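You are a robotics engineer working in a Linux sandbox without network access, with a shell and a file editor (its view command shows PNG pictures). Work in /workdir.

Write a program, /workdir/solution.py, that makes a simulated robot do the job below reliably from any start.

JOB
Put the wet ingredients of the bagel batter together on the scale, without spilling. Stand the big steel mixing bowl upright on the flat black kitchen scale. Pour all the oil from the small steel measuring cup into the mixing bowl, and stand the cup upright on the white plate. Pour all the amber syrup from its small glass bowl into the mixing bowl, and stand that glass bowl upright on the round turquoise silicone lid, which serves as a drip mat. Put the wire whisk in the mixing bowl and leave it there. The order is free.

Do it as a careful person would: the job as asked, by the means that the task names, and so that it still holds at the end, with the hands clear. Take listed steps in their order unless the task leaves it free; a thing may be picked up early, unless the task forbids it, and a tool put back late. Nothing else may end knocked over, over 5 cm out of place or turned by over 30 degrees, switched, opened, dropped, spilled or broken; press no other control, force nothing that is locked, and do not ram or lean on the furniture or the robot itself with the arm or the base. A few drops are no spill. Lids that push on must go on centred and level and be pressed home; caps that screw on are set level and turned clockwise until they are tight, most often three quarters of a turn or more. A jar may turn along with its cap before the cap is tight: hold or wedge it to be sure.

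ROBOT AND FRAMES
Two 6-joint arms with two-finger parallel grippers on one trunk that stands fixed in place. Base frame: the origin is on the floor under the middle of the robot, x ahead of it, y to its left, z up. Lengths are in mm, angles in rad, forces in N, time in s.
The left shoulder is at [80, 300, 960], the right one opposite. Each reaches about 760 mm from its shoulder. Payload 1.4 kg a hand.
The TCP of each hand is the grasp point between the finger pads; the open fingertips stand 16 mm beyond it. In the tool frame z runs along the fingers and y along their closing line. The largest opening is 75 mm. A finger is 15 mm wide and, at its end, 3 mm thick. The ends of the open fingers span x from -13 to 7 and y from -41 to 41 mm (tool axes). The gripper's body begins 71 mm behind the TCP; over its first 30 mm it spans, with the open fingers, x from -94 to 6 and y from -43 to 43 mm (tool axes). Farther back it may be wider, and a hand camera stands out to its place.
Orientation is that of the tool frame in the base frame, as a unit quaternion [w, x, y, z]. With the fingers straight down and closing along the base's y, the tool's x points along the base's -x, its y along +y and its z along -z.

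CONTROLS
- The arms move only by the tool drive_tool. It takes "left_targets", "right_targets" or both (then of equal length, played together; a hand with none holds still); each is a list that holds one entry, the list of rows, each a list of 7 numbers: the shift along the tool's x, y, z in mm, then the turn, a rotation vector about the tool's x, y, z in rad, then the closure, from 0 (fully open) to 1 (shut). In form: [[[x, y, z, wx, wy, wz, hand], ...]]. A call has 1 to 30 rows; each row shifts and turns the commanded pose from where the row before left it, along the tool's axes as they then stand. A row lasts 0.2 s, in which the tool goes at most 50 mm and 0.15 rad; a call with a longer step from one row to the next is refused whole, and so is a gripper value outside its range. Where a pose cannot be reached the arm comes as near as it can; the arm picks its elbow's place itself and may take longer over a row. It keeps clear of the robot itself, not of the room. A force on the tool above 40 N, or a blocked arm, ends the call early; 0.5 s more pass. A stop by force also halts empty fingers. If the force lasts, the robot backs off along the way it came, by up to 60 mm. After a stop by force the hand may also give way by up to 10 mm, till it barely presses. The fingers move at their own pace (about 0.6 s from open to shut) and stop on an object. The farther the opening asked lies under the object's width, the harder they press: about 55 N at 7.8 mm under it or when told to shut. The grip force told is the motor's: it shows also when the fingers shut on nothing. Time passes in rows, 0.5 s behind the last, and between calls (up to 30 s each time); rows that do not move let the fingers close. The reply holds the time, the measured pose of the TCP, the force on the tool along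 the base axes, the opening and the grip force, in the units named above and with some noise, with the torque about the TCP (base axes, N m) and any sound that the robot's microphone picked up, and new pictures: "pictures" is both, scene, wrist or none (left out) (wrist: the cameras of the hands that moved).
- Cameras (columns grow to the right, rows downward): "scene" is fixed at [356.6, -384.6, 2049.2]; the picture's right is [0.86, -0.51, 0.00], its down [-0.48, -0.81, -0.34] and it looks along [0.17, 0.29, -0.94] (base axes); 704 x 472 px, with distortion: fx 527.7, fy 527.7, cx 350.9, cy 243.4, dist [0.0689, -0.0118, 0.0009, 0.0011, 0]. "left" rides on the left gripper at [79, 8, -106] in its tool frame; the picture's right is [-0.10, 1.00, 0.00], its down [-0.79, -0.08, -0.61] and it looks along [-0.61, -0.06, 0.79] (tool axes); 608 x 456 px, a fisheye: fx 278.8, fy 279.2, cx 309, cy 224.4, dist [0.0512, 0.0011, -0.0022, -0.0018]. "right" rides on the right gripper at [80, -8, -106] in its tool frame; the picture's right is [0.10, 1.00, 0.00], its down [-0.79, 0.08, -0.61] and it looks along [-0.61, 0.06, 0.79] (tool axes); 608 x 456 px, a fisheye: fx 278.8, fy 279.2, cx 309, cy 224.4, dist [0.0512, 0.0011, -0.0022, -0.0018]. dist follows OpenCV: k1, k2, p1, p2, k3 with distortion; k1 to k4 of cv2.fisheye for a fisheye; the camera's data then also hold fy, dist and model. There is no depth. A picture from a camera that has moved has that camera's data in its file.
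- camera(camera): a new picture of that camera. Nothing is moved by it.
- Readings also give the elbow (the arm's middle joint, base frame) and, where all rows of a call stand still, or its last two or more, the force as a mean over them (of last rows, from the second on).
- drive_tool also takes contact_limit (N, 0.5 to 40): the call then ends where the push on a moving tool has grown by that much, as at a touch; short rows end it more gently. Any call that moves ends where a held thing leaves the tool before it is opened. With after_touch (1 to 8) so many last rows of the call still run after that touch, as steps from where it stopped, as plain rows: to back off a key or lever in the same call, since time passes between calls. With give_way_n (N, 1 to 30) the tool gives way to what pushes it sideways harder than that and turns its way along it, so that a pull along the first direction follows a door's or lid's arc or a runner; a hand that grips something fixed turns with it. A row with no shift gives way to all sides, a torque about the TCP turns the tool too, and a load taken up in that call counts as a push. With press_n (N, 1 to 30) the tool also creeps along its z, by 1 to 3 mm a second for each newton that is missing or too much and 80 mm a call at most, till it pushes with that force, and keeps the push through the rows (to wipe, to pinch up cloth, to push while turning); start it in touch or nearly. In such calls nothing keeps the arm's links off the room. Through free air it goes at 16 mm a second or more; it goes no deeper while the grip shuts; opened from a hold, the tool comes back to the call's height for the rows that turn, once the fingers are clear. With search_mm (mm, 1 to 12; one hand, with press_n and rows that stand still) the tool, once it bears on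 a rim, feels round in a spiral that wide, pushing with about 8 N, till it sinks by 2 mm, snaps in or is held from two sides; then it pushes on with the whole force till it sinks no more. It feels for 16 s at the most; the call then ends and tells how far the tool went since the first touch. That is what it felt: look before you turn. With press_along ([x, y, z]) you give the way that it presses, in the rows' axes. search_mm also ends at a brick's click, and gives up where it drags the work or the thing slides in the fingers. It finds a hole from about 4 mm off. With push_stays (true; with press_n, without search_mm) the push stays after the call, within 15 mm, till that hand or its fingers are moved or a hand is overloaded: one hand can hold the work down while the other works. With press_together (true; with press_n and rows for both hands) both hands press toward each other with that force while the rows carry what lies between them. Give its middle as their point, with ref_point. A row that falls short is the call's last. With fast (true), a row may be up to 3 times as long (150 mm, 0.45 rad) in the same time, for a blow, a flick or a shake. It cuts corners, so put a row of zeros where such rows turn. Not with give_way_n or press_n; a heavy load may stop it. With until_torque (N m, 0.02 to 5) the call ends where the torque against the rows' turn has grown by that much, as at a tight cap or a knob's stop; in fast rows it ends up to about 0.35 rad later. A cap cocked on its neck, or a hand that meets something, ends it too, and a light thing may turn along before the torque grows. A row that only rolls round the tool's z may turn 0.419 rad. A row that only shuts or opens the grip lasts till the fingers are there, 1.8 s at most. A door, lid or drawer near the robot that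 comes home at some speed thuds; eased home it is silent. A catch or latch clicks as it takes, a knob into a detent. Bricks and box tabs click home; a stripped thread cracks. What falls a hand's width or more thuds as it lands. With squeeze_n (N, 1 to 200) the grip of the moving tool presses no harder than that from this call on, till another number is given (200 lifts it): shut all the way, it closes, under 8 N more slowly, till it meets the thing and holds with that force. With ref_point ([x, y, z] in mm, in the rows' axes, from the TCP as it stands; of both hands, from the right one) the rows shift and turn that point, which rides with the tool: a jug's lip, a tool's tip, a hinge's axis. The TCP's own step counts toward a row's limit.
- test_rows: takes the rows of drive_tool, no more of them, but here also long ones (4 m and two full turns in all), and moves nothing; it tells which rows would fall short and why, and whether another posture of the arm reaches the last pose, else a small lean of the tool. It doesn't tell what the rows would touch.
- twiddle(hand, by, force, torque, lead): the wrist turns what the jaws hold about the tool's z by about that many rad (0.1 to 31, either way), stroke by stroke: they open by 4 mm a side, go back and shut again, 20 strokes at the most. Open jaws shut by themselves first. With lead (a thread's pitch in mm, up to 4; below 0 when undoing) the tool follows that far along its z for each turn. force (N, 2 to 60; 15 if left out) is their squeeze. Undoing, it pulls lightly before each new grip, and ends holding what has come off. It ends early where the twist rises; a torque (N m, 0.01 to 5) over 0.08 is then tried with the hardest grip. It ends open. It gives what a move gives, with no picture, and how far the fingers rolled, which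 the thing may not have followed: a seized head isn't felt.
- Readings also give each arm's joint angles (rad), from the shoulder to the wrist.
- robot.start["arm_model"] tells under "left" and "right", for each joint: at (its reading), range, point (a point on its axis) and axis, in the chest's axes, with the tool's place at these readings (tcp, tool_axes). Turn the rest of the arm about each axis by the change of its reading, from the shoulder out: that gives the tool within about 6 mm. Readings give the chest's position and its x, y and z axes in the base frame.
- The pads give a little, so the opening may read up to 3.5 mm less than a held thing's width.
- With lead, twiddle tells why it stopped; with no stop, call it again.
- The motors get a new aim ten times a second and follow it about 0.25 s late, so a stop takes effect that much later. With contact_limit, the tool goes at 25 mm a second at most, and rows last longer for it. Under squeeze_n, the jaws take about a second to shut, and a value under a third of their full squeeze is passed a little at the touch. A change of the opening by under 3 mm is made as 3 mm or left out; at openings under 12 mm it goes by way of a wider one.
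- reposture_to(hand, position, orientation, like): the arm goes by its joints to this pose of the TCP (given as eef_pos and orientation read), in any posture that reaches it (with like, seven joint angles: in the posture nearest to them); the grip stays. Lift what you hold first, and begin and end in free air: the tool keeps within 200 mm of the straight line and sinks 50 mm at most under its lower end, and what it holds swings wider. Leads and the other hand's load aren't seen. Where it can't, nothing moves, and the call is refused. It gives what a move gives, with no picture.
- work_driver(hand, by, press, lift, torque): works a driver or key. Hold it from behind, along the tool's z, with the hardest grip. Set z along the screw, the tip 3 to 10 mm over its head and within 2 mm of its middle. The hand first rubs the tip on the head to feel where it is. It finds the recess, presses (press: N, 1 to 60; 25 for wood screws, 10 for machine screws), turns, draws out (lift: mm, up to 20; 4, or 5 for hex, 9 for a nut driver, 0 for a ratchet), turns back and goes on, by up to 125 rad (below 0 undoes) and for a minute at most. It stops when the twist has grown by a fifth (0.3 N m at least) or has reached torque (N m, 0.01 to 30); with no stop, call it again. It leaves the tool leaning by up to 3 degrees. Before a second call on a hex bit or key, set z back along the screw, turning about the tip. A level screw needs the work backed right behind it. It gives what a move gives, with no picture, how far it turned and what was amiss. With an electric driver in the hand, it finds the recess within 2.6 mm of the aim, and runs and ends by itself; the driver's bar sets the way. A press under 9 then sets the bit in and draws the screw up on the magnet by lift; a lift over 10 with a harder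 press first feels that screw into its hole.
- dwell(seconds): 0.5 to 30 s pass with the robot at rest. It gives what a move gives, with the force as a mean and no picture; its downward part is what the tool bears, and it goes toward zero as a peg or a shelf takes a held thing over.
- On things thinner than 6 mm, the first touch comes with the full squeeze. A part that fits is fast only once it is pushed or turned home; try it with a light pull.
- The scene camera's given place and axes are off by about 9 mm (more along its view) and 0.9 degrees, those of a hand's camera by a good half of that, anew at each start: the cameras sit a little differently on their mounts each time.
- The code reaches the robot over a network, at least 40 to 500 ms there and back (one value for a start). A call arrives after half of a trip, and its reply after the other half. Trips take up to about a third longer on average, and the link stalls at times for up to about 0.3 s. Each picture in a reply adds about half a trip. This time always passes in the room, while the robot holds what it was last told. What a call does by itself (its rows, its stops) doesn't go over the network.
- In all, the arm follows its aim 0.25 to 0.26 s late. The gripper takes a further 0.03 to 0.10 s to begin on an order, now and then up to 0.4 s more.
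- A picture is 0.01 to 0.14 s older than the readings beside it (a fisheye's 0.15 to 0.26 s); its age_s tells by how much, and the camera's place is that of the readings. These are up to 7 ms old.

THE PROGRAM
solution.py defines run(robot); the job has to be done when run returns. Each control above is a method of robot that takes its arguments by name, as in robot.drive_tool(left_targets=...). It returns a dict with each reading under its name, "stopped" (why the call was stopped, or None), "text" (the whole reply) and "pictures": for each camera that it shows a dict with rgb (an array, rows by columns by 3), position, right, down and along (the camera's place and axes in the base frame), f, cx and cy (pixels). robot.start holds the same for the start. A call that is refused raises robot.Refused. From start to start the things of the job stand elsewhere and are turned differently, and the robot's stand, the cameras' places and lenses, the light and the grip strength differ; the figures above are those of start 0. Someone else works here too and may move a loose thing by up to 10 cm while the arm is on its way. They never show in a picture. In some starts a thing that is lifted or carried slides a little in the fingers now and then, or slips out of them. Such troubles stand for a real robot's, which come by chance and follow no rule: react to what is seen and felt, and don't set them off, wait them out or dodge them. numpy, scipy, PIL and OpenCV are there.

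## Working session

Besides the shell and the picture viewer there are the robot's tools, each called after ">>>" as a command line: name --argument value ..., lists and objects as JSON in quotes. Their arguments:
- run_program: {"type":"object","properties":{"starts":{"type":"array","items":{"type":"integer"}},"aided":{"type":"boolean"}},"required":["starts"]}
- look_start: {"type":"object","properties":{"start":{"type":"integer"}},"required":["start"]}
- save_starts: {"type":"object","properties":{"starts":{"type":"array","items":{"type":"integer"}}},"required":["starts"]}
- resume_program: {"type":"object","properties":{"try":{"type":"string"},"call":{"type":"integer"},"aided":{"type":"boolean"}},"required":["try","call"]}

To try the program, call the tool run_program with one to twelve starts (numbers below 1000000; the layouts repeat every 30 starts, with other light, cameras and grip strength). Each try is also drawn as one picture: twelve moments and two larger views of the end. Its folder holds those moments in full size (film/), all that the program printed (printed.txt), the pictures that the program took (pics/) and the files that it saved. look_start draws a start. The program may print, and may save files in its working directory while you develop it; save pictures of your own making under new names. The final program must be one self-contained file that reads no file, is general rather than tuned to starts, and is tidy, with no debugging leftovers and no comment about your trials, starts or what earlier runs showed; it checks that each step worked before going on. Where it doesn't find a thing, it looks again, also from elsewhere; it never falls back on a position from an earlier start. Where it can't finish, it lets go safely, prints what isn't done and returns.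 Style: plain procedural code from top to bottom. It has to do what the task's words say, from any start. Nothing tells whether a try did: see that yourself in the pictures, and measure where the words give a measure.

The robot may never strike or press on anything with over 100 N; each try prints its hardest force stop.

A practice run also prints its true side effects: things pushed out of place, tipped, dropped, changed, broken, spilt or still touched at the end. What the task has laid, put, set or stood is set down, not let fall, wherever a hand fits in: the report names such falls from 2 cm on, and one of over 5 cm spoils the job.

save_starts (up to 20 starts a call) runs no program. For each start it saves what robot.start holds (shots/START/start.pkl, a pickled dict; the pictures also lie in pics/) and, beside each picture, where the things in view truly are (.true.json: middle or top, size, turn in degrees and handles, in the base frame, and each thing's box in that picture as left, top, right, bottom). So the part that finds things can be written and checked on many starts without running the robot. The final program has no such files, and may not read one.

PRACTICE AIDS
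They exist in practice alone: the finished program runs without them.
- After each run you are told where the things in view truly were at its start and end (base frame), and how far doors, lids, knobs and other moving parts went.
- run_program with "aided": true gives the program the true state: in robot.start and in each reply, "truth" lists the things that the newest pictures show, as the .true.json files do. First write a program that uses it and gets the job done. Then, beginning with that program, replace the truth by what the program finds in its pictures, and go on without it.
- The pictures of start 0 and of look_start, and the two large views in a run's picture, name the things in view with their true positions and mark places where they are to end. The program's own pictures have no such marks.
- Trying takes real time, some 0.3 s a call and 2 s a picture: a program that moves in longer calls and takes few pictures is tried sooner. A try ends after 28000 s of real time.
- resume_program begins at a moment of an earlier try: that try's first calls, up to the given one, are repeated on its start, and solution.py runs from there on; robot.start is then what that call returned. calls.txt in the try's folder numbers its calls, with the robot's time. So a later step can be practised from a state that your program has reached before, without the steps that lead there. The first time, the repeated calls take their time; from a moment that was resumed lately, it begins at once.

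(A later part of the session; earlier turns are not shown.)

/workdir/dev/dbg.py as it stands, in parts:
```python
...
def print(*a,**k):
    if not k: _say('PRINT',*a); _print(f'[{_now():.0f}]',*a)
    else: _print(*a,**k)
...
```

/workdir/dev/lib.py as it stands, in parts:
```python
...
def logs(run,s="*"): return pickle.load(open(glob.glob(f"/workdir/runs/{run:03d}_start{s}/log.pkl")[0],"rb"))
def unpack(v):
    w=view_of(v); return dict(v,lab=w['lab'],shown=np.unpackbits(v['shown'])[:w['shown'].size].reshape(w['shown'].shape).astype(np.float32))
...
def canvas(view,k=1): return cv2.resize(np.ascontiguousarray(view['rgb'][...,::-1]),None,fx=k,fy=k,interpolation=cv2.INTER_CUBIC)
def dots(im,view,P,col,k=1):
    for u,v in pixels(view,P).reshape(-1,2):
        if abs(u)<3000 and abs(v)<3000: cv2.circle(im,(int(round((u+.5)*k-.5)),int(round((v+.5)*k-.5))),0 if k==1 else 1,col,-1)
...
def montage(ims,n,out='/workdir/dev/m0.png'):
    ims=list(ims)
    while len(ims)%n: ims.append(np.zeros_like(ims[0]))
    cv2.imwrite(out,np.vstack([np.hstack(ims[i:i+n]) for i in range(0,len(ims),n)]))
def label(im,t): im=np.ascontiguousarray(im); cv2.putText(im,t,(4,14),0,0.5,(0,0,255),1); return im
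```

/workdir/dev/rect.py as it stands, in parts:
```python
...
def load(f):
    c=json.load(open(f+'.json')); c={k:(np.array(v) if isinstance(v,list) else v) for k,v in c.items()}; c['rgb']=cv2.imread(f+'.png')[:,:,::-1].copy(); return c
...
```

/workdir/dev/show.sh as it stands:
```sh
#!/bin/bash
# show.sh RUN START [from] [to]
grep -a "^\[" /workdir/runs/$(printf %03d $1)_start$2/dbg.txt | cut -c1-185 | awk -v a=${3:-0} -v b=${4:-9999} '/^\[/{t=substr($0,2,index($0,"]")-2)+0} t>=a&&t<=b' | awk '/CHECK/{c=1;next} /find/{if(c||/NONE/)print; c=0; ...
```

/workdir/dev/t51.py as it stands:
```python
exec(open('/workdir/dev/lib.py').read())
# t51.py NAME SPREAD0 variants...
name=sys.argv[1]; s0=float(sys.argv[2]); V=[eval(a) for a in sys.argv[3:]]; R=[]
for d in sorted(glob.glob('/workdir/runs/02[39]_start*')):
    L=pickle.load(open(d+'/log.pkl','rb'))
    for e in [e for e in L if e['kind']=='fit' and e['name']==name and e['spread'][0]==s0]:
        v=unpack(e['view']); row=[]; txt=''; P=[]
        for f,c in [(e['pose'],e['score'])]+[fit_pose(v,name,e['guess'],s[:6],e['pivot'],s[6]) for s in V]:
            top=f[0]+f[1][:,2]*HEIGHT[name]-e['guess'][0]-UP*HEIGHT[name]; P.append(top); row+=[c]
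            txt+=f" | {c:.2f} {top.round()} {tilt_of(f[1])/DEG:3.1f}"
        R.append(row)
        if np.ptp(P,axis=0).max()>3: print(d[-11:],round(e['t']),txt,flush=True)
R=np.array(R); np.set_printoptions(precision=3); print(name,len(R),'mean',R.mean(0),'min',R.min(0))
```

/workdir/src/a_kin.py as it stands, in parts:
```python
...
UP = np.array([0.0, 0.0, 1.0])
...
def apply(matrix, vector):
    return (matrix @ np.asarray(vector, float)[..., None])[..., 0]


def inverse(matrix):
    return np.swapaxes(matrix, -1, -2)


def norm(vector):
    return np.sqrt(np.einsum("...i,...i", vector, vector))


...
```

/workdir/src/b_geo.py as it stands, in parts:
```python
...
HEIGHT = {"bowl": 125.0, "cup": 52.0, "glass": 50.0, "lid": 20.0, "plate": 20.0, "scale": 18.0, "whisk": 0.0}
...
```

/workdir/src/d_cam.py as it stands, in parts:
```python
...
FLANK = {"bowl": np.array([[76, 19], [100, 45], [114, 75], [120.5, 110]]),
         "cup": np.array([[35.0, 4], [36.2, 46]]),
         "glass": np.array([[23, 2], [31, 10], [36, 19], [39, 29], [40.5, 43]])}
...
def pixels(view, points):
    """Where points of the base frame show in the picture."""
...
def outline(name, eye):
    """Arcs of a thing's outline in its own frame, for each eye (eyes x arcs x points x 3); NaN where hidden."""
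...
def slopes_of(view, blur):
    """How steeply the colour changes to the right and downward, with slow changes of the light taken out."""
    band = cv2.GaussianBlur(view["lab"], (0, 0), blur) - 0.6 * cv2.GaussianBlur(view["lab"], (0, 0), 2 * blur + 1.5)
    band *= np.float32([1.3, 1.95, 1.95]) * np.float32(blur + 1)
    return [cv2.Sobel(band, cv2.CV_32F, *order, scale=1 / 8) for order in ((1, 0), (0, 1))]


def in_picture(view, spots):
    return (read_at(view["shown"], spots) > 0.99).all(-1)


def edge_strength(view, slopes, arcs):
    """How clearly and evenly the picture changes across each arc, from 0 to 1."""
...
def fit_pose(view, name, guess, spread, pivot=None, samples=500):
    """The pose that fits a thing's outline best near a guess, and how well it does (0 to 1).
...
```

```bash
cd /workdir; cat dev/lib.py; cat dev/world.py; cat dev/ends.py; cat dev/t50.py; cat dev/t46.py
```

```text
import glob,sys,os,time
for f in sorted(glob.glob('/workdir/src/*.py')): exec(compile(open(f).read(),f,'exec'))
exec(open('/workdir/dev/world.py').read())
np.set_printoptions(precision=1,suppress=True,linewidth=170)
def logs(run,s="*"): return pickle.load(open(glob.glob(f"/workdir/runs/{run:03d}_start{s}/log.pkl")[0],"rb"))
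def unpack(v):
    w=view_of(v); return dict(v,lab=w['lab'],shown=np.unpackbits(v['shown'])[:w['shown'].size].reshape(w['shown'].shape).astype(np.float32))
def start(s): return pickle.load(open(f'/workdir/shots/{s}/start.pkl','rb'))
def canvas(view,k=1): return cv2.resize(np.ascontiguousarray(view['rgb'][...,::-1]),None,fx=k,fy=k,interpolation=cv2.INTER_CUBIC)
def dots(im,view,P,col,k=1):
    for u,v in pixels(view,P).reshape(-1,2):
        if abs(u)<3000 and abs(v)<3000: cv2.circle(im,(int(round((u+.5)*k-.5)),int(round((v+.5)*k-.5))),0 if k==1 else 1,col,-1)
def ring(at,r,z,n=90): return at+UP*z+r*level(np.linspace(0,2*np.pi,n,endpoint=False))
def montage(ims,n,out='/workdir/dev/m0.png'):
    ims=list(ims)
    while len(ims)%n: ims.append(np.zeros_like(ims[0]))
    cv2.imwrite(out,np.vstack([np.hstack(ims[i:i+n]) for i in range(0,len(ims),n)]))
def label(im,t): im=np.ascontiguousarray(im); cv2.putText(im,t,(4,14),0,0.5,(0,0,255),1); return im
import json,pickle
NAMES={'steel mixing bowl':'bowl','measuring cup':'cup','glass syrup bowl':'glass','silicone cup lid':'lid','side plate':'plate','kitchen scale pan':'scale','whisk':'whisk'}
def true_things(T):
    out={}
    for t in T:
        n=NAMES.get(t['name'])
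        if not n: continue
        if n=='scale': out[n]=(np.array([t['top'][0]-18,t['top'][1],910.]),np.eye(3)); continue
        c=np.array(t['centre'],float); yaw=t['yaw']*DEG; A=about(2,yaw if n in('cup','whisk') else 0.)
        if n=='whisk': c[2]=929.3; A=A@about(1,-WHISK_SLOPE)
        else: c[2]-=HEIGHT[n]/2
        if n=='cup': c-=43.5*level(yaw)
        out[n]=(c,A)
    return out
def start_things(s): return true_things(json.load(open(f'/workdir/shots/{s}/pics/000_scene.true.json'))['things'])
def mk_arm(name): 
    s=1 if name=='right' else -1
    return {'name':name,'side':s,'base':np.array([60,-300.*s,960]),'skew':np.eye(3),'sag':0.,'mount':np.zeros(3),'berth':0,'opening':75.,'holds':None}
exec(open('/workdir/dev/lib.py').read())
run=int(sys.argv[1])
for d in sorted(glob.glob(f'/workdir/runs/{run:03d}_start*'),key=lambda d:int(d.split('start')[1])):
    L=pickle.load(open(d+'/log.pkl','rb')); T=[e for e in L if e['kind']=='scene'][-1]['truth']
    if not T: continue
    print(d.split('start')[1],' '.join(f"{n} {(T[n][0]-T[TARGET[n]][0]-SEAT.get(TARGET[n],0)).round()}" for n in TARGET if n in T))
exec(open('/workdir/dev/lib.py').read())
# t50.py RUN START t0 t1 : wrist fits with guess (green) and fit (red)
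run,s,t0,t1=map(int,sys.argv[1:5]); ims=[]
def draw(im,v,name,p,col,k):
    arcs=outline(name,apply(inverse(p[1]),v['position']-p[0])[None])[0]@p[1].T+p[0]
    dots(im,v,arcs[~np.isnan(arcs).any(-1)],col,k)
for e in logs(run,s):
    if e['kind']=='fit' and t0<=e['t']<=t1:
        v=unpack(e['view']); k=2; im=canvas(v,k); draw(im,v,e['name'],e['guess'],(0,255,0),k); draw(im,v,e['name'],e['pose'],(0,0,255),k)
        c=(pixels(v,e['pose'][0]+UP*HEIGHT[e['name']]/2)*k).astype(int); x=int(np.clip(c[0]-304,0,608*k-608)); y=int(np.clip(c[1]-228,0,456*k-456))
        ims.append(label(im[y:y+456,x:x+608],f"{e['t']:.0f} {e['name']} {e['score']:.2f}"))
montage(ims[:9],min(3,len(ims)))
exec(open('/workdir/dev/lib.py').read())
for s in map(int,sys.argv[1:]):
    try: T=start_things(s)
    except Exception: continue
    arms=[mk_arm('left'),mk_arm('right')]
    for a in arms: a['sag']=8.
    T['bowl']=rest_of('bowl',T,np.zeros(5))[0]
    c,arm,side,x=choose_grip(arms,T,'glass')
    if arm is None: print(s,'NONE'); continue
    q=solve_arm(arm,*grip_of('glass',T['glass'],side,x)[0])[0]
    print(s,'dist',round(norm((T['glass'][0]-arm['base'])*FLAT)),'bowl gap',round(norm((T['glass'][0]-T['bowl'][0])*FLAT)-171),arm['name'],side,'cost',round(c),(x[:4]/DEG).round(),'q',(q/DEG).round(),flush=True)
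```

```bash
cd /workdir; cat > dev/t53.py <<'EOF'
exec(open('/workdir/dev/lib.py').read())
# edge strength of the glass flank against radial offset, for far fits (rim well determined) and near fits
F0=FLANK['glass'].copy(); offs=np.arange(-7,5.1,1)
for s0 in (16,6,3):
    R=[]
    for d in sorted(glob.glob('/workdir/runs/02[369]_start*')):
        L=pickle.load(open(d+'/log.pkl','rb'))
        for e in [e for e in L if e['kind']=='fit' and e['name']=='glass' and e['spread'][0]==s0 and e['score']>0.4]:
            v=unpack(e['view']); sl=slopes_of(v,0.7); p=e['pose']; row=[]
            for o in offs:
                FLANK['glass']=F0+[o,0]
                arcs=outline('glass',apply(inverse(p[1]),v['position']-p[0])[None])[0]@p[1].T+p[0]
                st=edge_strength(v,sl,arcs); ok=in_picture(v,pixels(v,arcs))
                row.append(np.where(ok,st,np.nan)[24:])
            R.append(row)
    R=np.array(R); np.set_printoptions(precision=2)
    print(s0,len(R)); print('off ',offs)
    for k in range(3): print(k,np.nanmean(R[:,:,[k,k+3]],axis=(0,2)),np.isfinite(R[:,7,[k,k+3]]).sum())
EOF
python3 dev/t53.py 2>&1 | grep -v Warn
```

```text
  for k in range(3): print(k,np.nanmean(R[:,:,[k,k+3]],axis=(0,2)),np.isfinite(R[:,7,[k,k+3]]).sum())
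16 24
off  [-7. -6. -5. -4. -3. -2. -1.  0.  1.  2.  3.  4.  5.]
0 [0.39 0.42 0.44 0.46 0.43 0.26 0.48 0.65 0.54 0.41 0.31 0.33 0.4 ] 4
1 [0.26 0.26 0.26 0.28 0.34 0.37 0.23 0.4  0.38 0.18 0.21 0.19 0.16] 48
2 [ nan  nan  nan  nan  nan  nan 0.46 0.54 0.37 0.17 0.18 0.18 0.16] 48
6 16
off  [-7. -6. -5. -4. -3. -2. -1.  0.  1.  2.  3.  4.  5.]
0 [0.14 0.17 0.24 0.29 0.35 0.38 0.38 0.41 0.3  0.31 0.28 0.27 0.22] 25
1 [0.08 0.14 0.15 0.22 0.18 0.24 0.19 0.32 0.2  0.25 0.17 0.15 0.12] 31
2 [0.13 0.17 0.15 0.25 0.29 0.35 0.33 0.46 0.26 0.32 0.2  0.19 0.11] 32
3 32
off  [-7. -6. -5. -4. -3. -2. -1.  0.  1.  2.  3.  4.  5.]
0 [0.15 0.18 0.22 0.23 0.24 0.27 0.31 0.37 0.24 0.23 0.23 0.2  0.19] 64
1 [0.14 0.16 0.2  0.24 0.29 0.32 0.26 0.42 0.28 0.23 0.2  0.19 0.16] 64
2 [0.17 0.2  0.25 0.29 0.31 0.37 0.33 0.43 0.33 0.29 0.29 0.21 0.15] 57
```

```bash
cd /workdir; dev/show.sh 29 1 0 330 | cut -c1-220; python3 dev/ends.py 29
```

```text
[ 18.6] TAKE bowl call 11
[ 18.6] GRIP bowl 4.6 right -1 [-104.   33.   -0.   -0.]
[ 43.1]   find radi bowl match 0.68 edge 0.70 at [ 488. -473.  910.] err [  3. -15.   0.] moved [ 2. -1.  0.]
[ 44.8]   sight bowl 0.56 shift [11. 18.  0.] skew [3.3 1.1 3.6] sag -3.9 err [12.  4.  0.]
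[ 56.1]   settle 1 calls, off [-0.1  0.1 -0.8] 0.1 deg
[ 56.1]   find radi bowl match 0.81 edge 0.67 at [ 499. -459.  910.] err [14. -1.  0.] moved [ 2. -6.  0.]
[ 59.2]   settle 1 calls, off [-0.1  0.3 -0.3] 0.1 deg
[ 64.6]   lower 4 calls, left -0.2 lag 5.5
[ 70.7]   hold bowl 0.63 w 6.1 d 22 change [-4. 15. -1.] [-1.  2. -1.] eb [-1.  2. 13.] after [10. 13. 12.] tilt 2->4 {'yaw': -1.0, 'tilt': 8, : [937.0, 1106.0]}
[ 70.7] PUT right call 27
[ 83.3]   settle 1 calls, off [ 0.9  1.9 -3.4] 0.6 deg
[ 84.2]   hold bowl 0.61 w 6.1 d 10 change [ 3. -9.  9.] [ 2.  0. -4.] eb [ 7. 12.  9.] after [16.  2.  6.] tilt 3->4 {'yaw': 51.0, 'tilt': 6, : [931.0, 1089.0]}
[ 92.1]   settle 2 calls, off [-0.7  1.4 -1.1] 0.3 deg
[ 97.4]   lower 4 calls, left 12.6 lag -12.9
[ 99.5] LET_GO right call 39
[ 99.5]   width 6.1
[110.0]   ** TRUE MOVE bowl [ -6.  17. -20.] to [ 626. -103.  928.] {'yaw': 53.0, 'tilt': 0, : [928.0, 1053.0]}
[110.0] TAKE glass call 44
[110.0] GRIP glass 76.0 right 1 [59. 27. 35. 23.]
[131.9]   find radi glass match 0.86 edge 0.70 at [ 808. -254.  910.] err [12.  3.  0.] moved [-0.  0.  0.]
[133.6]   sight glass 0.67 shift [-11.   6.   0.] skew [-1.8  1.7  0.4] sag -4.7 err [2. 8. 0.]
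[144.3]   settle 2 calls, off [0.8 0.8 3.8] 0.9 deg
[144.3]   find radi glass match 0.74 edge 0.74 at [ 797. -248.  910.] err [1. 9. 0.] moved [-1.  1.  0.]
[145.9]   sight glass 0.34 shift [  2. -10.   0.] skew [-1.9  1.4  0.2] sag -7.2 err [ 4. -1.  0.]
[154.7]   settle 6 calls, off [ 0.  -0.8  0.3] 0.4 deg
[161.8]   lower 5 calls, left 5.9 lag 21.2
[164.0] LET_GO right call 65
[164.0]   width 0.0
[165.9] PRINT Setback: the fingers missed the glass
[174.2]   ** TRUE MOVE glass [-19.  19.   0.] to [ 777. -238.  910.] {'yaw': -123.0, 'tilt': 0, : [910.0, 960.0]}
[174.2] TAKE glass call 70
[174.2] GRIP glass 33.8 right 1 [70. 29. 20. 17.]
[195.2]   find radi glass match 0.85 edge 0.67 at [ 782. -239.  910.] err [ 5. -1.  0.] moved [ 0. -0.  0.]
[196.8]   sight glass 0.63 shift [-4. 10.  0.] skew [-1.1  1.1 -0.1] sag -3.8 err [1. 9. 0.]
[211.7]   settle 5 calls, off [-0.3  0.7  0.9] 0.4 deg
[211.7]   find radi glass match 0.71 edge 0.68 at [ 779. -229.  910.] err [2. 9. 0.] moved [1. 1. 0.]
[213.2]   sight glass 0.44 shift [11. -6.  0.] skew [-2.2  0.   1.4] sag -11.1 err [12.  3.  0.]
[221.2]   settle 5 calls, off [ 1.3  1.2 -0.8] 0.1 deg
[225.9]   lower 3 calls, left 13.0 lag 16.2
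[225.9] PRINT Setback: the fingers did not get down around the glass
[234.3] TAKE glass call 94
[234.3] GRIP glass 48.5 right 1 [63. 28. 24. 26.]
[253.8]   find radi glass match 0.83 edge 0.67 at [ 789. -235.  910.] err [12.  3.  0.] moved [ 0. -0.  0.]
[255.5]   sight glass 0.63 shift [-12.   5.   0.] skew [-1.3  1.5  0.1] sag -2.3 err [0. 8. 0.]
[265.9]   settle 1 calls, off [ 1.  -1.3 -3. ] 0.2 deg
[265.9]   find radi glass match 0.71 edge 0.65 at [ 779. -229.  910.] err [2. 9. 0.] moved [1. 1. 0.]
[267.7]   sight glass 0.42 shift [11. -4.  0.] skew [-2.5  0.3  1.5] sag -11.4 err [11.  4.  0.]
[279.9]   settle 9 calls, off [ 1.4 -0.7  7.9] 1.1 deg
[287.1]   lower 5 calls, left 11.4 lag 27.5
[287.1] PRINT Setback: the fingers did not get down around the glass
[295.5] TAKE glass call 120
[295.5] GRIP glass 46.7 right 1 [66. 27. 20. 22.]
[318.2]   find radi glass match 0.86 edge 0.67 at [ 788. -234.  910.] err [11.  4.  0.] moved [0. 0. 0.]
[319.9]   sight glass 0.65 shift [-11.   5.   0.] skew [-1.2  1.2  0.2] sag -3.4 err [1. 9. 0.]
[329.6]   settle 1 calls, off [-0.8 -0.7  1.7] 0.3 deg
[329.6]   find radi glass match 0.72 edge 0.65 at [ 779. -229.  910.] err [2. 9. 0.] moved [1. 1. 0.]
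1 bowl [-2. 57. -0.] glass [ 43. 207. -20.] cup [ 3. -2. -2.] whisk [  2. -54.   2.]
9 bowl [-2. 19. -0.] glass [-6. -2.  0.] cup [-4. -1. -2.] whisk [-43.  36.   2.]
10 bowl [ 6.  0. -0.] glass [ 0. -6.  0.] cup [-3. -3. -2.] whisk [-24.  49.   2.]
20 bowl [ 8. 16. -0.] glass [-11.  -6.   0.] cup [-5. -9. -2.] whisk [-39. -39.   2.]
23 bowl [11. -7. -0.] glass [ 8. -3.  0.] cup [-7. -1. -2.] whisk [-54.   1.   2.]
26 bowl [ 5.  6. -0.] glass [-9.  1.  0.] cup [ 2.  2. -2.] whisk [-44.  47.   2.]
```

```bash
cd /workdir; cat > dev/t54.py <<'EOF'
exec(open('/workdir/dev/lib.py').read())
run,s=map(int,sys.argv[1:3]); ts=list(map(float,sys.argv[3:])); ims=[]
def draw(im,v,name,p,col,k):
    arcs=outline(name,apply(inverse(p[1]),v['position']-p[0])[None])[0]@p[1].T+p[0]
    dots(im,v,arcs[~np.isnan(arcs).any(-1)],col,k)
for e in logs(run,s):
    if e['kind']=='fit' and any(abs(e['t']-t)<0.6 for t in ts):
        v=unpack(e['view']); k=3
        for j in range(2):
            im=canvas(v,k)
            if j: draw(im,v,e['name'],e['guess'],(0,255,0),k); draw(im,v,e['name'],e['pose'],(0,0,255),k)
            c=(pixels(v,e['pose'][0]+UP*HEIGHT[e['name']]/2)*k).astype(int); x=int(np.clip(c[0]-400,0,608*k-800)); y=int(np.clip(c[1]-300,0,456*k-600))
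            ims.append(label(im[y:y+600,x:x+800],f"{e['t']:.0f} {e['name']} {e['score']:.2f}"))
montage(ims,2)
EOF
python3 dev/t54.py 29 1 145.9 213.2
```

```text
(no output)
```

View /workdir/dev/m0.png

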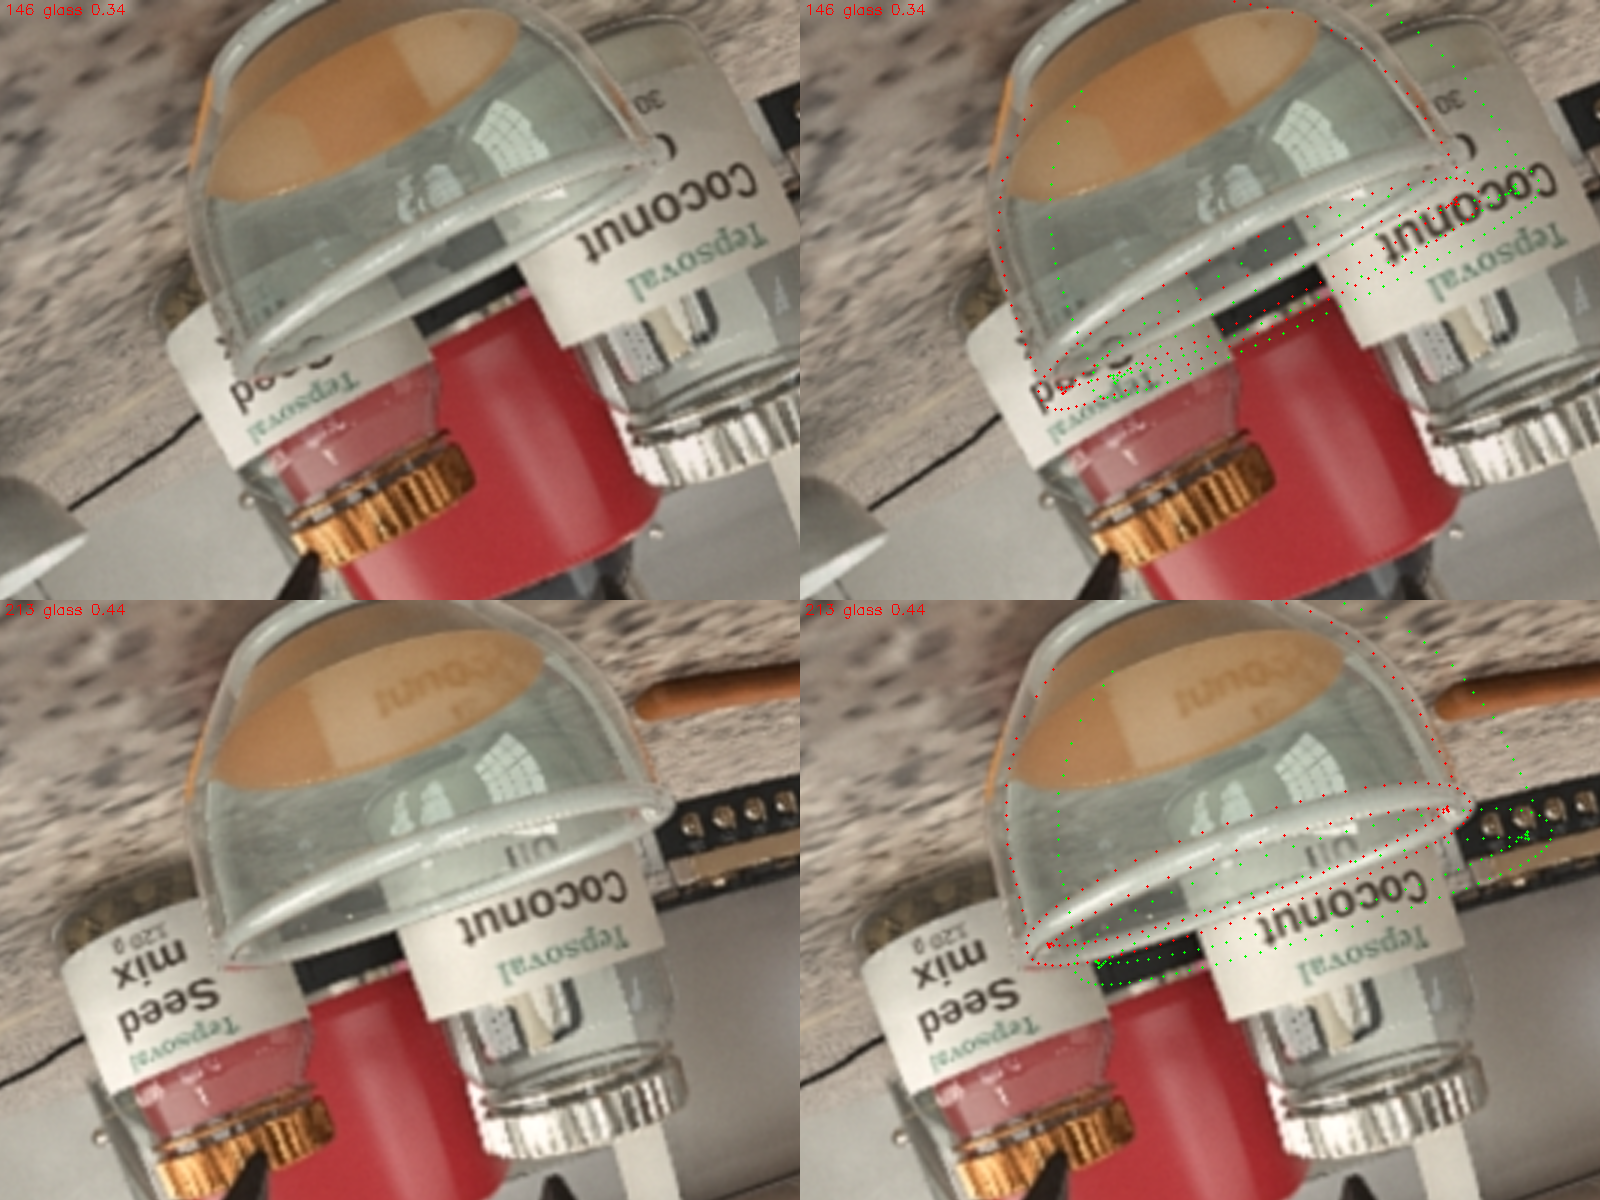

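```bash
cd /workdir; cat > dev/t53.py <<'EOF'
exec(open('/workdir/dev/lib.py').read())
import warnings; warnings.simplefilter('ignore')
F0=FLANK['glass'].copy(); offs=np.arange(-5,5.1,0.5); full=outline
def rim_only(name,eye): return full(name,eye)[:,:24]
for s0 in (16,6,3):
    R=[]; n=0
    for d in sorted(glob.glob('/workdir/runs/02[369]_start*')):
        L=pickle.load(open(d+'/log.pkl','rb'))
        for e in [e for e in L if e['kind']=='fit' and e['name']=='glass' and e['spread'][0]==s0 and e['score']>0.4]:
            v=unpack(e['view']); sl=slopes_of(v,0.7); row=[]
            FLANK['glass']=F0; outline=rim_only
            p,c=fit_pose(v,'glass',e['pose'],(2,2,2,1,1,0),e['pose'][0]+UP*48,300); outline=full
            if c<0.45: continue
            for o in offs:
                FLANK['glass']=F0+[o,0]
                arcs=outline('glass',apply(inverse(p[1]),v['position']-p[0])[None])[0]@p[1].T+p[0]
                st=edge_strength(v,sl,arcs); ok=in_picture(v,pixels(v,arcs))
                row.append(np.where(ok,st,np.nan)[24:])
            R.append(row)
    R=np.array(R); np.set_printoptions(precision=1,linewidth=200)
    print(s0,len(R)); print('off',' '.join(f'{o:4.1f}' for o in offs))
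    for k in range(3): print(k,' ',' '.join(f'{x:4.2f}' for x in np.nanmean(R[:,:,[k,k+3]],axis=(0,2))),np.isfinite(R[:,10,[k,k+3]]).sum())
EOF
python3 dev/t53.py 2>&1
```

```text
16 24
off -5.0 -4.5 -4.0 -3.5 -3.0 -2.5 -2.0 -1.5 -1.0 -0.5  0.0  0.5  1.0  1.5  2.0  2.5  3.0  3.5  4.0  4.5  5.0
0   0.44 0.45 0.46 0.46 0.44 0.35 0.28 0.30 0.44 0.56 0.63 0.64 0.56 0.49 0.43 0.38 0.33 0.28 0.29 0.34 0.36 4
1   0.26 0.27 0.28 0.30 0.34 0.36 0.37 0.33 0.24 0.30 0.39 0.42 0.38 0.29 0.19 0.19 0.21 0.20 0.19 0.18 0.16 48
2    nan  nan  nan  nan  nan  nan  nan 0.30 0.46 0.54 0.54 0.48 0.37 0.23 0.17 0.18 0.18 0.18 0.18 0.17 0.16 48
6 5
off -5.0 -4.5 -4.0 -3.5 -3.0 -2.5 -2.0 -1.5 -1.0 -0.5  0.0  0.5  1.0  1.5  2.0  2.5  3.0  3.5  4.0  4.5  5.0
0   0.22 0.27 0.31 0.35 0.37 0.37 0.37 0.38 0.39 0.37 0.37 0.38 0.32 0.27 0.31 0.35 0.37 0.34 0.29 0.23 0.24 6
1   0.20 0.18 0.15 0.16 0.18 0.20 0.18 0.17 0.20 0.20 0.24 0.25 0.29 0.24 0.17 0.19 0.21 0.17 0.13 0.13 0.13 9
2   0.17 0.17 0.14 0.25 0.28 0.23 0.36 0.35 0.35 0.35 0.33 0.37 0.40 0.34 0.28 0.30 0.28 0.21 0.15 0.18 0.16 10
3 27
off -5.0 -4.5 -4.0 -3.5 -3.0 -2.5 -2.0 -1.5 -1.0 -0.5  0.0  0.5  1.0  1.5  2.0  2.5  3.0  3.5  4.0  4.5  5.0
0   0.21 0.23 0.25 0.26 0.27 0.27 0.27 0.29 0.31 0.32 0.30 0.29 0.26 0.24 0.23 0.23 0.22 0.21 0.21 0.21 0.19 54
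1   0.20 0.21 0.25 0.27 0.29 0.31 0.34 0.29 0.29 0.34 0.37 0.33 0.27 0.25 0.22 0.21 0.21 0.19 0.19 0.18 0.17 53
2   0.27 0.28 0.33 0.35 0.33 0.33 0.36 0.36 0.34 0.35 0.39 0.39 0.35 0.28 0.28 0.28 0.27 0.25 0.23 0.19 0.16 43
```

```bash
cd /workdir; cat > dev/t55.py <<'EOF'
exec(open('/workdir/dev/lib.py').read())
import warnings; warnings.simplefilter('ignore')
F0=FLANK['glass'].copy(); full=outline
def double(a,b):
    def f(name,eye):
        FLANK['glass']=F0+[a,0]; o=full(name,eye); FLANK['glass']=F0+[b,0]; i=full(name,eye)[:,24:]; FLANK['glass']=F0
        return np.concatenate([o,i],1)
    return f
s0=float(sys.argv[1]); R=[]; ims=[]
for d in sorted(glob.glob('/workdir/runs/02[369]_start*')):
    L=pickle.load(open(d+'/log.pkl','rb'))
    for e in [e for e in L if e['kind']=='fit' and e['name']=='glass' and e['spread'][0]==s0]:
        v=unpack(e['view']); txt=''; row=[]
        for o,n in ((full,0),(full,2500),(double(0.3,-2.5),500),(double(0.3,-2.5),2500),(double(1,-2),2500)):
            outline=o
            f,c=fit_pose(v,'glass',e['guess'],e['spread'],e['pivot'],n) if n else (e['pose'],e['score'])
            top=f[0]+f[1][:,2]*48; g=e['guess'][0]+e['guess'][1][:,2]*48
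            dist=norm(top-v['position'])-norm(g-v['position']); row+=[c,dist]
            txt+=f" | {c:.2f} {(top-g).round()} {dist:3.0f}"
        R.append(row); print(d[-11:],round(e['t']),txt,flush=True)
np.set_printoptions(precision=2); print(np.mean(R,0))
EOF
time python3 dev/t55.py 6 2>&1
```

```text
/023_start1 117  | 0.37 [-1. -5. -2.]  -1 | 0.37 [-1. -5. -2.]  -1 | 0.35 [-1. -8. -1.]  -2 | 0.35 [-1. -8. -1.]  -2 | 0.36 [  5. -10.  -2.]   5
/023_start1 333  | 0.38 [ -1. -10.  -8.]   4 | 0.38 [ -1. -10.  -8.]   4 | 0.34 [ -1. -10.  -7.]   4 | 0.34 [ -1. -10.  -7.]   4 | 0.35 [ -1. -10.  -9.]   5
023_start10 299  | 0.40 [ 5. -1.  1.]   5 | 0.40 [ 5. -1.  1.]   5 | 0.40 [5. 2. 0.]   5 | 0.40 [5. 1. 0.]   5 | 0.40 [ 7.  1. -0.]   7
023_start11 108  | 0.41 [ 8. -2.  8.]   7 | 0.42 [10. -1.  8.]   9 | 0.43 [12. -3.  8.]  11 | 0.43 [11. -3.  8.]  11 | 0.43 [13. -2.  8.]  12
023_start24 114  | 0.46 [ 4. -0. -5.]   5 | 0.46 [ 4. -0. -5.]   5 | 0.45 [ 5. -0. -6.]   6 | 0.45 [ 5. -0. -6.]   6 | 0.45 [ 5.  0. -6.]   6
023_start26 123  | 0.44 [ 7. -1.  2.]   7 | 0.45 [12.  0.  1.]  11 | 0.42 [ 7. -0.  2.]   6 | 0.42 [ 7. -0.  2.]   6 | 0.43 [ 8. -0.  2.]   7
/023_start5 120  | 0.46 [12. -1.  1.]  12 | 0.46 [12. -1.  1.]  12 | 0.44 [7. 0. 1.]   7 | 0.44 [7. 0. 1.]   7 | 0.44 [9. 0. 1.]   9
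/023_start9 142  | 0.41 [ 8. -2. -0.]   8 | 0.44 [14. -0. -0.]  14 | 0.39 [11. -2. -0.]  11 | 0.40 [11. -2. -0.]  11 | 0.40 [13. -2. -1.]  13
/023_start9 201  | 0.42 [12. -1. -1.]  12 | 0.42 [12. -1. -1.]  12 | 0.39 [11. -2. -1.]  11 | 0.39 [11. -2. -1.]  11 | 0.38 [10. -3. -1.]  10
/029_start1 146  | 0.34 [ 2. -9. -3.]   2 | 0.33 [ 2. -9. -2.]   2 | 0.34 [-3. -9. -2.]  -3 | 0.34 [-3. -9. -2.]  -4 | 0.32 [-1. -9. -2.]  -2
/029_start1 213  | 0.44 [10. -8. -9.]  10 | 0.44 [10. -8. -9.]  10 | 0.41 [ 7. -8. -8.]   6 | 0.41 [ 7. -8. -8.]   6 | 0.42 [ 8. -8. -8.]   8
/029_start1 268  | 0.42 [ 10.  -6. -11.]  10 | 0.45 [ 13.  -6. -11.]  13 | 0.41 [  6.  -7. -10.]   5 | 0.41 [  6.  -7. -10.]   5 | 0.42 [  7.  -7. -10.]   7
/029_start1 331  | 0.44 [ 10.  -7. -10.]  10 | 0.44 [ 10.  -7. -10.]  10 | 0.42 [  9.  -8. -10.]   9 | 0.43 [  9.  -8. -10.]   9 | 0.43 [ 10.  -8. -10.]  10
/029_start1 394  | 0.44 [10. -8. -8.]   9 | 0.44 [10. -8. -8.]  10 | 0.42 [  9. -10.  -8.]   8 | 0.42 [  9. -10.  -8.]   8 | 0.41 [ 8. -8. -8.]   7
029_start10 157  | 0.41 [ 9.  1. -2.]   9 | 0.41 [ 9.  1. -2.]   9 | 0.40 [ 6.  0. -2.]   6 | 0.40 [ 6.  0. -2.]   6 | 0.39 [ 8.  0. -2.]   8
029_start20 233  | 0.59 [-6. -2.  0.]  -4 | 0.59 [-6. -2.  0.]  -4 | 0.56 [-6. -2.  0.]  -4 | 0.56 [-6. -2.  0.]  -4 | 0.55 [-6. -2.  0.]  -4
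029_start20 273  | 0.41 [ 5. -6.  3.]   4 | 0.41 [ 5. -6.  3.]   4 | 0.38 [ 4. -5.  3.]   3 | 0.38 [ 4. -5.  3.]   3 | 0.38 [ 6. -5.  3.]   5
029_start23 166  | 0.44 [12. -7.  4.]  11 | 0.44 [13. -7.  4.]  12 | 0.44 [13. -7.  4.]  12 | 0.44 [13. -7.  4.]  12 | 0.43 [13. -6.  4.]  12
029_start26 149  | 0.41 [6. 0. 1.]   6 | 0.41 [6. 0. 1.]   6 | 0.40 [7. 0. 1.]   7 | 0.40 [7. 0. 1.]   7 | 0.41 [7. 1. 1.]   6
/029_start9 174  | 0.43 [11. -3.  1.]  11 | 0.43 [11. -3.  1.]  11 | 0.41 [10. -3.  1.]  10 | 0.40 [10. -3.  1.]  10 | 0.41 [12. -4.  1.]  12
[0.43 6.81 0.43 7.62 0.41 5.88 0.41 5.88 0.41 7.15]
real	3m54.234s
user	3m49.164s
sys	0m13.220s
```

```bash
cd /workdir; time python3 dev/t51.py glass 6 "(8,8,6,1.5,1.5,0,1500)" "(9,9,8,2,2,0,1500)" 2>&1
```

```text
/023_start1 117  | 0.37 [-1. -5. -2.] 1.7 | 0.43 [15. -8. -8.] 1.5 | 0.43 [15. -8. -8.] 1.6
023_start10 299  | 0.40 [ 5. -1.  1.] 0.3 | 0.41 [8. 0. 2.] 1.1 | 0.41 [9. 0. 1.] 1.3
023_start11 108  | 0.41 [ 8. -2.  8.] 0.5 | 0.44 [18. -3.  7.] 0.4 | 0.44 [18. -3.  7.] 0.4
023_start26 123  | 0.44 [ 7. -1.  2.] 2.5 | 0.45 [12.  1.  1.] 2.9 | 0.45 [12.  1.  1.] 2.9
/023_start9 142  | 0.41 [ 8. -2. -0.] 0.9 | 0.44 [14. -0. -1.] 1.3 | 0.44 [15. -0. -1.] 1.3
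/029_start1 146  | 0.34 [ 2. -9. -3.] 0.3 | 0.38 [ 9. -7. -9.] 2.5 | 0.43 [ 13.  -7. -11.] 2.6
/029_start1 213  | 0.44 [10. -8. -9.] 2.2 | 0.46 [ 14.  -8. -10.] 2.4 | 0.46 [14. -8. -9.] 2.5
/029_start1 268  | 0.42 [ 10.  -6. -11.] 2.2 | 0.45 [ 13.  -6. -12.] 2.0 | 0.45 [ 13.  -6. -12.] 2.1
/029_start1 331  | 0.44 [ 10.  -7. -10.] 1.8 | 0.44 [ 13.  -7. -11.] 1.8 | 0.44 [ 13.  -7. -11.] 1.9
/029_start1 394  | 0.44 [10. -8. -8.] 1.8 | 0.44 [14. -8. -9.] 1.8 | 0.45 [17. -9. -9.] 1.6
029_start10 157  | 0.41 [ 9.  1. -2.] 0.9 | 0.43 [13.  0. -3.] 1.5 | 0.43 [13.  1. -3.] 1.5
029_start26 149  | 0.41 [6. 0. 1.] 1.2 | 0.41 [6. 0. 1.] 1.3 | 0.43 [11.  3.  0.] 2.4
/029_start9 174  | 0.43 [11. -3.  1.] 1.6 | 0.43 [11. -3.  1.] 1.6 | 0.44 [15. -2.  0.] 1.8
glass 20 mean [0.427 0.439 0.445] min [0.338 0.374 0.383]
real	1m19.608s
user	1m17.951s
sys	0m4.403s
```

```bash
cd /workdir; time python3 dev/t51.py cup 6 "(8,8,6,1.5,1.5,0,1500)" 2>&1; grep -ah "sight cup" runs/029_start*/dbg.txt | cut -c1-120
```

```text
023_start23 282  | 0.44 [-2. -1.  0.] 1.5 | 0.45 [-5. -2.  1.] 1.5
cup 14 mean [0.436 0.438] min [0.394 0.391]
[441.2]   sight cup 0.45 shift [-8.  2.  0.] skew [-1.4 -0.5  0.2] sag -1.8 err [1. 7. 0.]
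[450.0]   sight cup 0.43 shift [2. 2. 0.] skew [-2.3 -0.7  1.8] sag -4.4 err [2. 9. 0.]
[416.1]   sight cup 0.50 shift [-4.  1.  0.] skew [-1.5 -1.6  2.4] sag 2.0 err [-3.  4.  0.]
[424.7]   sight cup 0.46 shift [ 4. -1.  0.] skew [-1.1 -2.1  1.8] sag -1.5 err [2. 3. 0.]
[412.2]   sight cup 0.46 shift [ 7. -4.  0.] skew [ 0.5 -0.5 -0.4] sag 2.1 err [ 6. -2.  0.]
[420.5]   sight cup 0.42 shift [-6.  2.  0.] skew [ 0.4  0.1 -0.3] sag 1.1 err [1. 0. 0.]
[321.2]   sight cup 0.46 shift [ 7. 21.  0.] skew [-1.4 -0.7  1.6] sag 9.9 err [ 7. -1.  0.]
[328.4]   sight cup 0.45 shift [-4.  1.  0.] skew [-2.4 -1.4  3.2] sag 9.1 err [3. 0. 0.]
[416.7]   sight cup 0.45 shift [ 9. -7.  0.] skew [ 1.4 -0.3 -1.2] sag 10.2 err [ 9. -9.  0.]
[433.4]   sight cup 0.39 shift [-5.  3.  0.] skew [0.3 0.2 0.4] sag 9.3 err [ 4. -6.  0.]
[332.1]   sight cup 0.45 shift [2. 7. 0.] skew [-2.6  1.2  2.2] sag 5.1 err [11.  2.  0.]
[340.7]   sight cup 0.42 shift [-9. -3.  0.] skew [-3.8  1.2  4. ] sag 12.2 err [ 2. -2.  0.]
real	0m32.049s
user	0m31.616s
sys	0m1.682s
```

```bash
cd /workdir; for d in runs/029_start* runs/023_start*; do echo $d; grep -a "GRIP glass\|sight glass\|hold glass" $d/dbg.txt | awk '/hold/{if(h++)next} /GRIP/{h=0} {print}' | cut -c1-150 | head -4; done; python3 - <<'EOF'
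import json
for t in json.load(open('/workdir/shots/1/pics/000_scene.true.json'))['things']:
    if 'glass' in t['name'] or 'cup' in t['name']: print(t)
EOF
```

```text
runs/029_start1
[110.0] GRIP glass 76.0 right 1 [59. 27. 35. 23.]
[133.6]   sight glass 0.67 shift [-11.   6.   0.] skew [-1.8  1.7  0.4] sag -4.7 err [2. 8. 0.]
[145.9]   sight glass 0.34 shift [  2. -10.   0.] skew [-1.9  1.4  0.2] sag -7.2 err [ 4. -1.  0.]
[174.2] GRIP glass 33.8 right 1 [70. 29. 20. 17.]
runs/029_start10
[120.7] GRIP glass 40.7 right 1 [60. 29. 33. 10.]
[144.8]   sight glass 0.64 shift [-4.  8.  0.] skew [ 0.5 -0.7 -0.5] sag 5.1 err [-2.  3.  0.]
[157.0]   sight glass 0.41 shift [8. 1. 0.] skew [ 1.2 -0.2 -0.9] sag 2.0 err [6. 3. 0.]
[183.7]   hold glass 0.46 w 5.7 d 16 change [-10.   4.   8.] [ -3. -10.   2.] err before [ 0.  2. -1.] after [13.  1.  4.] tilt 2->9 {'yaw': 1.0, 'til
runs/029_start20
[240.4] GRIP glass 15.0 right 1 [80. 36. 18.  1.]
[263.1]   sight glass 0.65 shift [1. 5. 0.] skew [1.3 1.4 1.8] sag 1.4 err [-4. 10.  0.]
[272.8]   sight glass 0.41 shift [ 5. -5.  0.] skew [1.2 1.7 2.3] sag 4.8 err [0. 4. 0.]
[289.9]   hold glass 0.41 w 5.2 d 18 change [-6.  0.  6.] [-1. -8. -0.] err before [-1.  6.  3.] after [8. 5. 4.] tilt 2->7 {'yaw': 97.0, 'tilt': 4, '
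runs/029_start23
[122.8] GRIP glass 49.3 right 1 [66. 30. 38. 11.]
[147.1]   sight glass 0.64 shift [-4. -4.  0.] skew [ 4.3 -2.1  0.4] sag 21.5 err [-9.  3.  0.]
[165.8]   sight glass 0.44 shift [10. -7.  0.] skew [ 5.9 -0.5  0.5] sag 24.1 err [ 1. -4.  0.]
[192.5]   hold glass 0.41 w 1.7 d 6 change [ 9. -2. 11.] [ 1. -7. -4.] err before [-5.  3. 16.] after [0. 1. 3.] tilt 2->7 {'yaw': -26.0, 'tilt': 7, '
runs/029_start26
[111.8] GRIP glass 26.6 right 1 [71. 30. 19.  8.]
[133.7]   sight glass 0.67 shift [-0.  4.  0.] skew [1.2 0.1 1.2] sag 4.9 err [-2.  2.  0.]
[148.7]   sight glass 0.41 shift [ 5. -0.  0.] skew [1.9 1.  0.8] sag 5.4 err [3. 2. 0.]
[174.2]   hold glass 0.44 w 5.8 d 15 change [-6. -1.  8.] [-1. -9. -1.] err before [-2.  3.  3.] after [ 7. -1.  3.] tilt 2->7 {'yaw': 15.0, 'tilt': 6
runs/029_start9
[123.9] GRIP glass 55.1 right 1 [60. 31. 40. 17.]
[155.2]   sight glass 0.65 shift [-7.  4.  0.] skew [ 2.  -1.6 -1.3] sag 7.1 err [-6.  1.  0.]
[173.9]   sight glass 0.43 shift [10. -2.  0.] skew [ 2.5 -0.7 -0. ] sag 7.9 err [ 3. -1.  0.]
[194.2]   hold glass 0.43 w 5.6 d 17 change [-8.  3.  7.] [ -2. -11.   0.] err before [-2.  1. -4.] after [ 8.  2. -0.] tilt 2->9 {'yaw': 72.0, 'tilt'
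runs/023_start1
[ 87.7] GRIP glass 49.7 right 1 [58. 28. 30. 24.]
[105.1]   sight glass 0.64 shift [-9. -7.  0.] skew [-2.5  0.9  0.2] sag -4.4 err [ 2. 10.  0.]
[117.3]   sight glass 0.37 shift [ 1. -5.  0.] skew [-3.4 -0.5  0.4] sag -5.9 err [2. 6. 0.]
[137.1]   hold glass 0.35 width 4.2 change [ 6. -2. -1.] [ 2.  5. -3.] err before [-3. -0. 15.] after [-7. -1.  9.] tilt 3->9 {'yaw': -141.0, 'tilt': 
runs/023_start10
[266.4] GRIP glass 35.6 right 1 [59. 30. 29. 11.]
[284.7]   sight glass 0.64 shift [-3.  5.  0.] skew [ 0.5 -1.2 -0.9] sag 3.9 err [-1.  1.  0.]
[298.6]   sight glass 0.40 shift [ 5. -1.  0.] skew [ 0.6 -1.2 -1.2] sag 4.3 err [4. 0. 0.]
[327.3]   hold glass 0.47 width 5.4 change [-3.  4.  3.] [-2. -9.  2.] err before [2. 1. 0.] after [7. 3. 2.] tilt 2->7 {'yaw': 1.0, 'tilt': 3, 'foot_
runs/023_start11
[ 81.1] GRIP glass 29.3 right 1 [65. 31. 25. 11.]
[ 97.9]   sight glass 0.66 shift [-0. -7.  0.] skew [ 3.2 -1.2  0.7] sag 12.0 err [-4.  3.  0.]
[108.1]   sight glass 0.41 shift [ 8. -2.  0.] skew [ 3.1 -1.6  0.4] sag 20.0 err [4. 1. 0.]
[130.2]   hold glass 0.37 width 4.8 change [ 1. -1.  5.] [ 0. -3. -2.] err before [-1. -0.  3.] after [ 3. -2. -1.] tilt 2->2 {'yaw': 40.0, 'tilt': 3,
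runs/023_start23
[ 88.9] GRIP glass 45.3 right 1 [61. 30. 35. 12.]
[106.4]   sight glass 0.63 shift [-8. -3.  0.] skew [ 4.3 -2.3  0.1] sag 22.6 err [-6.  2.  0.]
[122.1] GRIP glass 37.8 right 1 [66. 30. 32.  9.]
[139.1]   sight glass 0.64 shift [ 0. -0.  0.] skew [ 4.2 -2.7  0.1] sag 23.0 err [-6.  2.  0.]
runs/023_start24
[ 86.7] GRIP glass 36.7 right 1 [69. 29. 28. 15.]
[104.6]   sight glass 0.66 shift [-2. -2.  0.] skew [-0.8  0.1 -0.6] sag 3.0 err [-2. -0.  0.]
[114.5]   sight glass 0.46 shift [ 4. -0.  0.] skew [-0.4  0.5 -0.7] sag -2.8 err [ 2. -1.  0.]
[143.7]   hold glass 0.43 width 4.1 change [-5.  3.  6.] [-2. -7.  2.] err before [-4.  0.  1.] after [4. 2. 3.] tilt 2->6 {'yaw': -24.0, 'tilt': 5, '
runs/023_start26
[ 87.5] GRIP glass 23.0 right 1 [74. 30. 15.  5.]
[106.2]   sight glass 0.69 shift [1. 1. 0.] skew [ 1.5 -0.5  1. ] sag 4.9 err [-3.  2.  0.]
[122.6]   sight glass 0.44 shift [ 5. -1.  0.] skew [2.5 1.8 1.6] sag 6.1 err [2. 1. 0.]
[144.2]   hold glass 0.47 width 5.8 change [0. 2. 9.] [-2. -6.  2.] err before [0. 1. 9.] after [8. 2. 4.] tilt 2->4 {'yaw': 19.0, 'tilt': 3, 'foot_to
runs/023_start5
[ 84.7] GRIP glass 42.9 right 1 [65. 30. 34. 11.]
[106.9]   sight glass 0.65 shift [1. 5. 0.] skew [1.2 0.1 1. ] sag 4.5 err [-2.  5.  0.]
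[120.3]   sight glass 0.46 shift [12. -1.  0.] skew [1.4 0.1 0.7] sag 5.0 err [10.  3.  0.]
[139.2]   hold glass 0.48 width 4.8 change [-2.  1.  7.] [-1. -6.  1.] err before [1. 3. 3.] after [8. 3. 1.] tilt 1->5 {'yaw': -167.0, 'tilt': 1, 'fo
runs/023_start9
[108.4] GRIP glass 46.0 right 1 [65. 30. 37. 12.]
[131.4]   sight glass 0.63 shift [-4. -3.  0.] skew [ 1.9 -1.5 -0.8] sag 7.9 err [-6.  1.  0.]
[142.0]   sight glass 0.41 shift [ 8. -2.  0.] skew [ 2.2 -0.9 -0.2] sag 7.8 err [ 1. -1.  0.]
[166.1] GRIP glass 49.2 right 1 [61. 30. 37. 16.]
{'name': 'measuring cup', 'centre': [732.0, 60.0, 936.0], 'size': [165.0, 78.0, 52.0], 'yaw': 0.0, 'tilt': 0, 'foot_top_z': [910.0, 962.0], 'handles': [[781.0, 60.0, 960.0]], 'box': [228, 327, 297, 361]}
{'name': 'glass syrup bowl', 'centre': [796.0, -257.0, 935.0], 'size': [84.0, 84.0, 50.0], 'yaw': -153.0, 'tilt': 0, 'foot_top_z': [910.0, 960.0], 'box': [225, 209, 258, 240]}
{'name': 'silicone cup lid', 'centre': [734.0, -445.0, 920.0], 'size': [114.0, 114.0, 20.0], 'yaw': -4.0, 'tilt': 0, 'foot_top_z': [910.0, 930.0], 'box': [248, 148, 289, 185]}
{'name': 'bowl cupboard drawer', 'centre': [609.0, -475.0, 734.0], 'handles': [[387.0, -475.0, 761.0]], 'moves': 'slides', 'axis': [-1.0, 0.0, 0.0], 'now': 0.0, 'shut_open': [0.0, 380.0]}
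```

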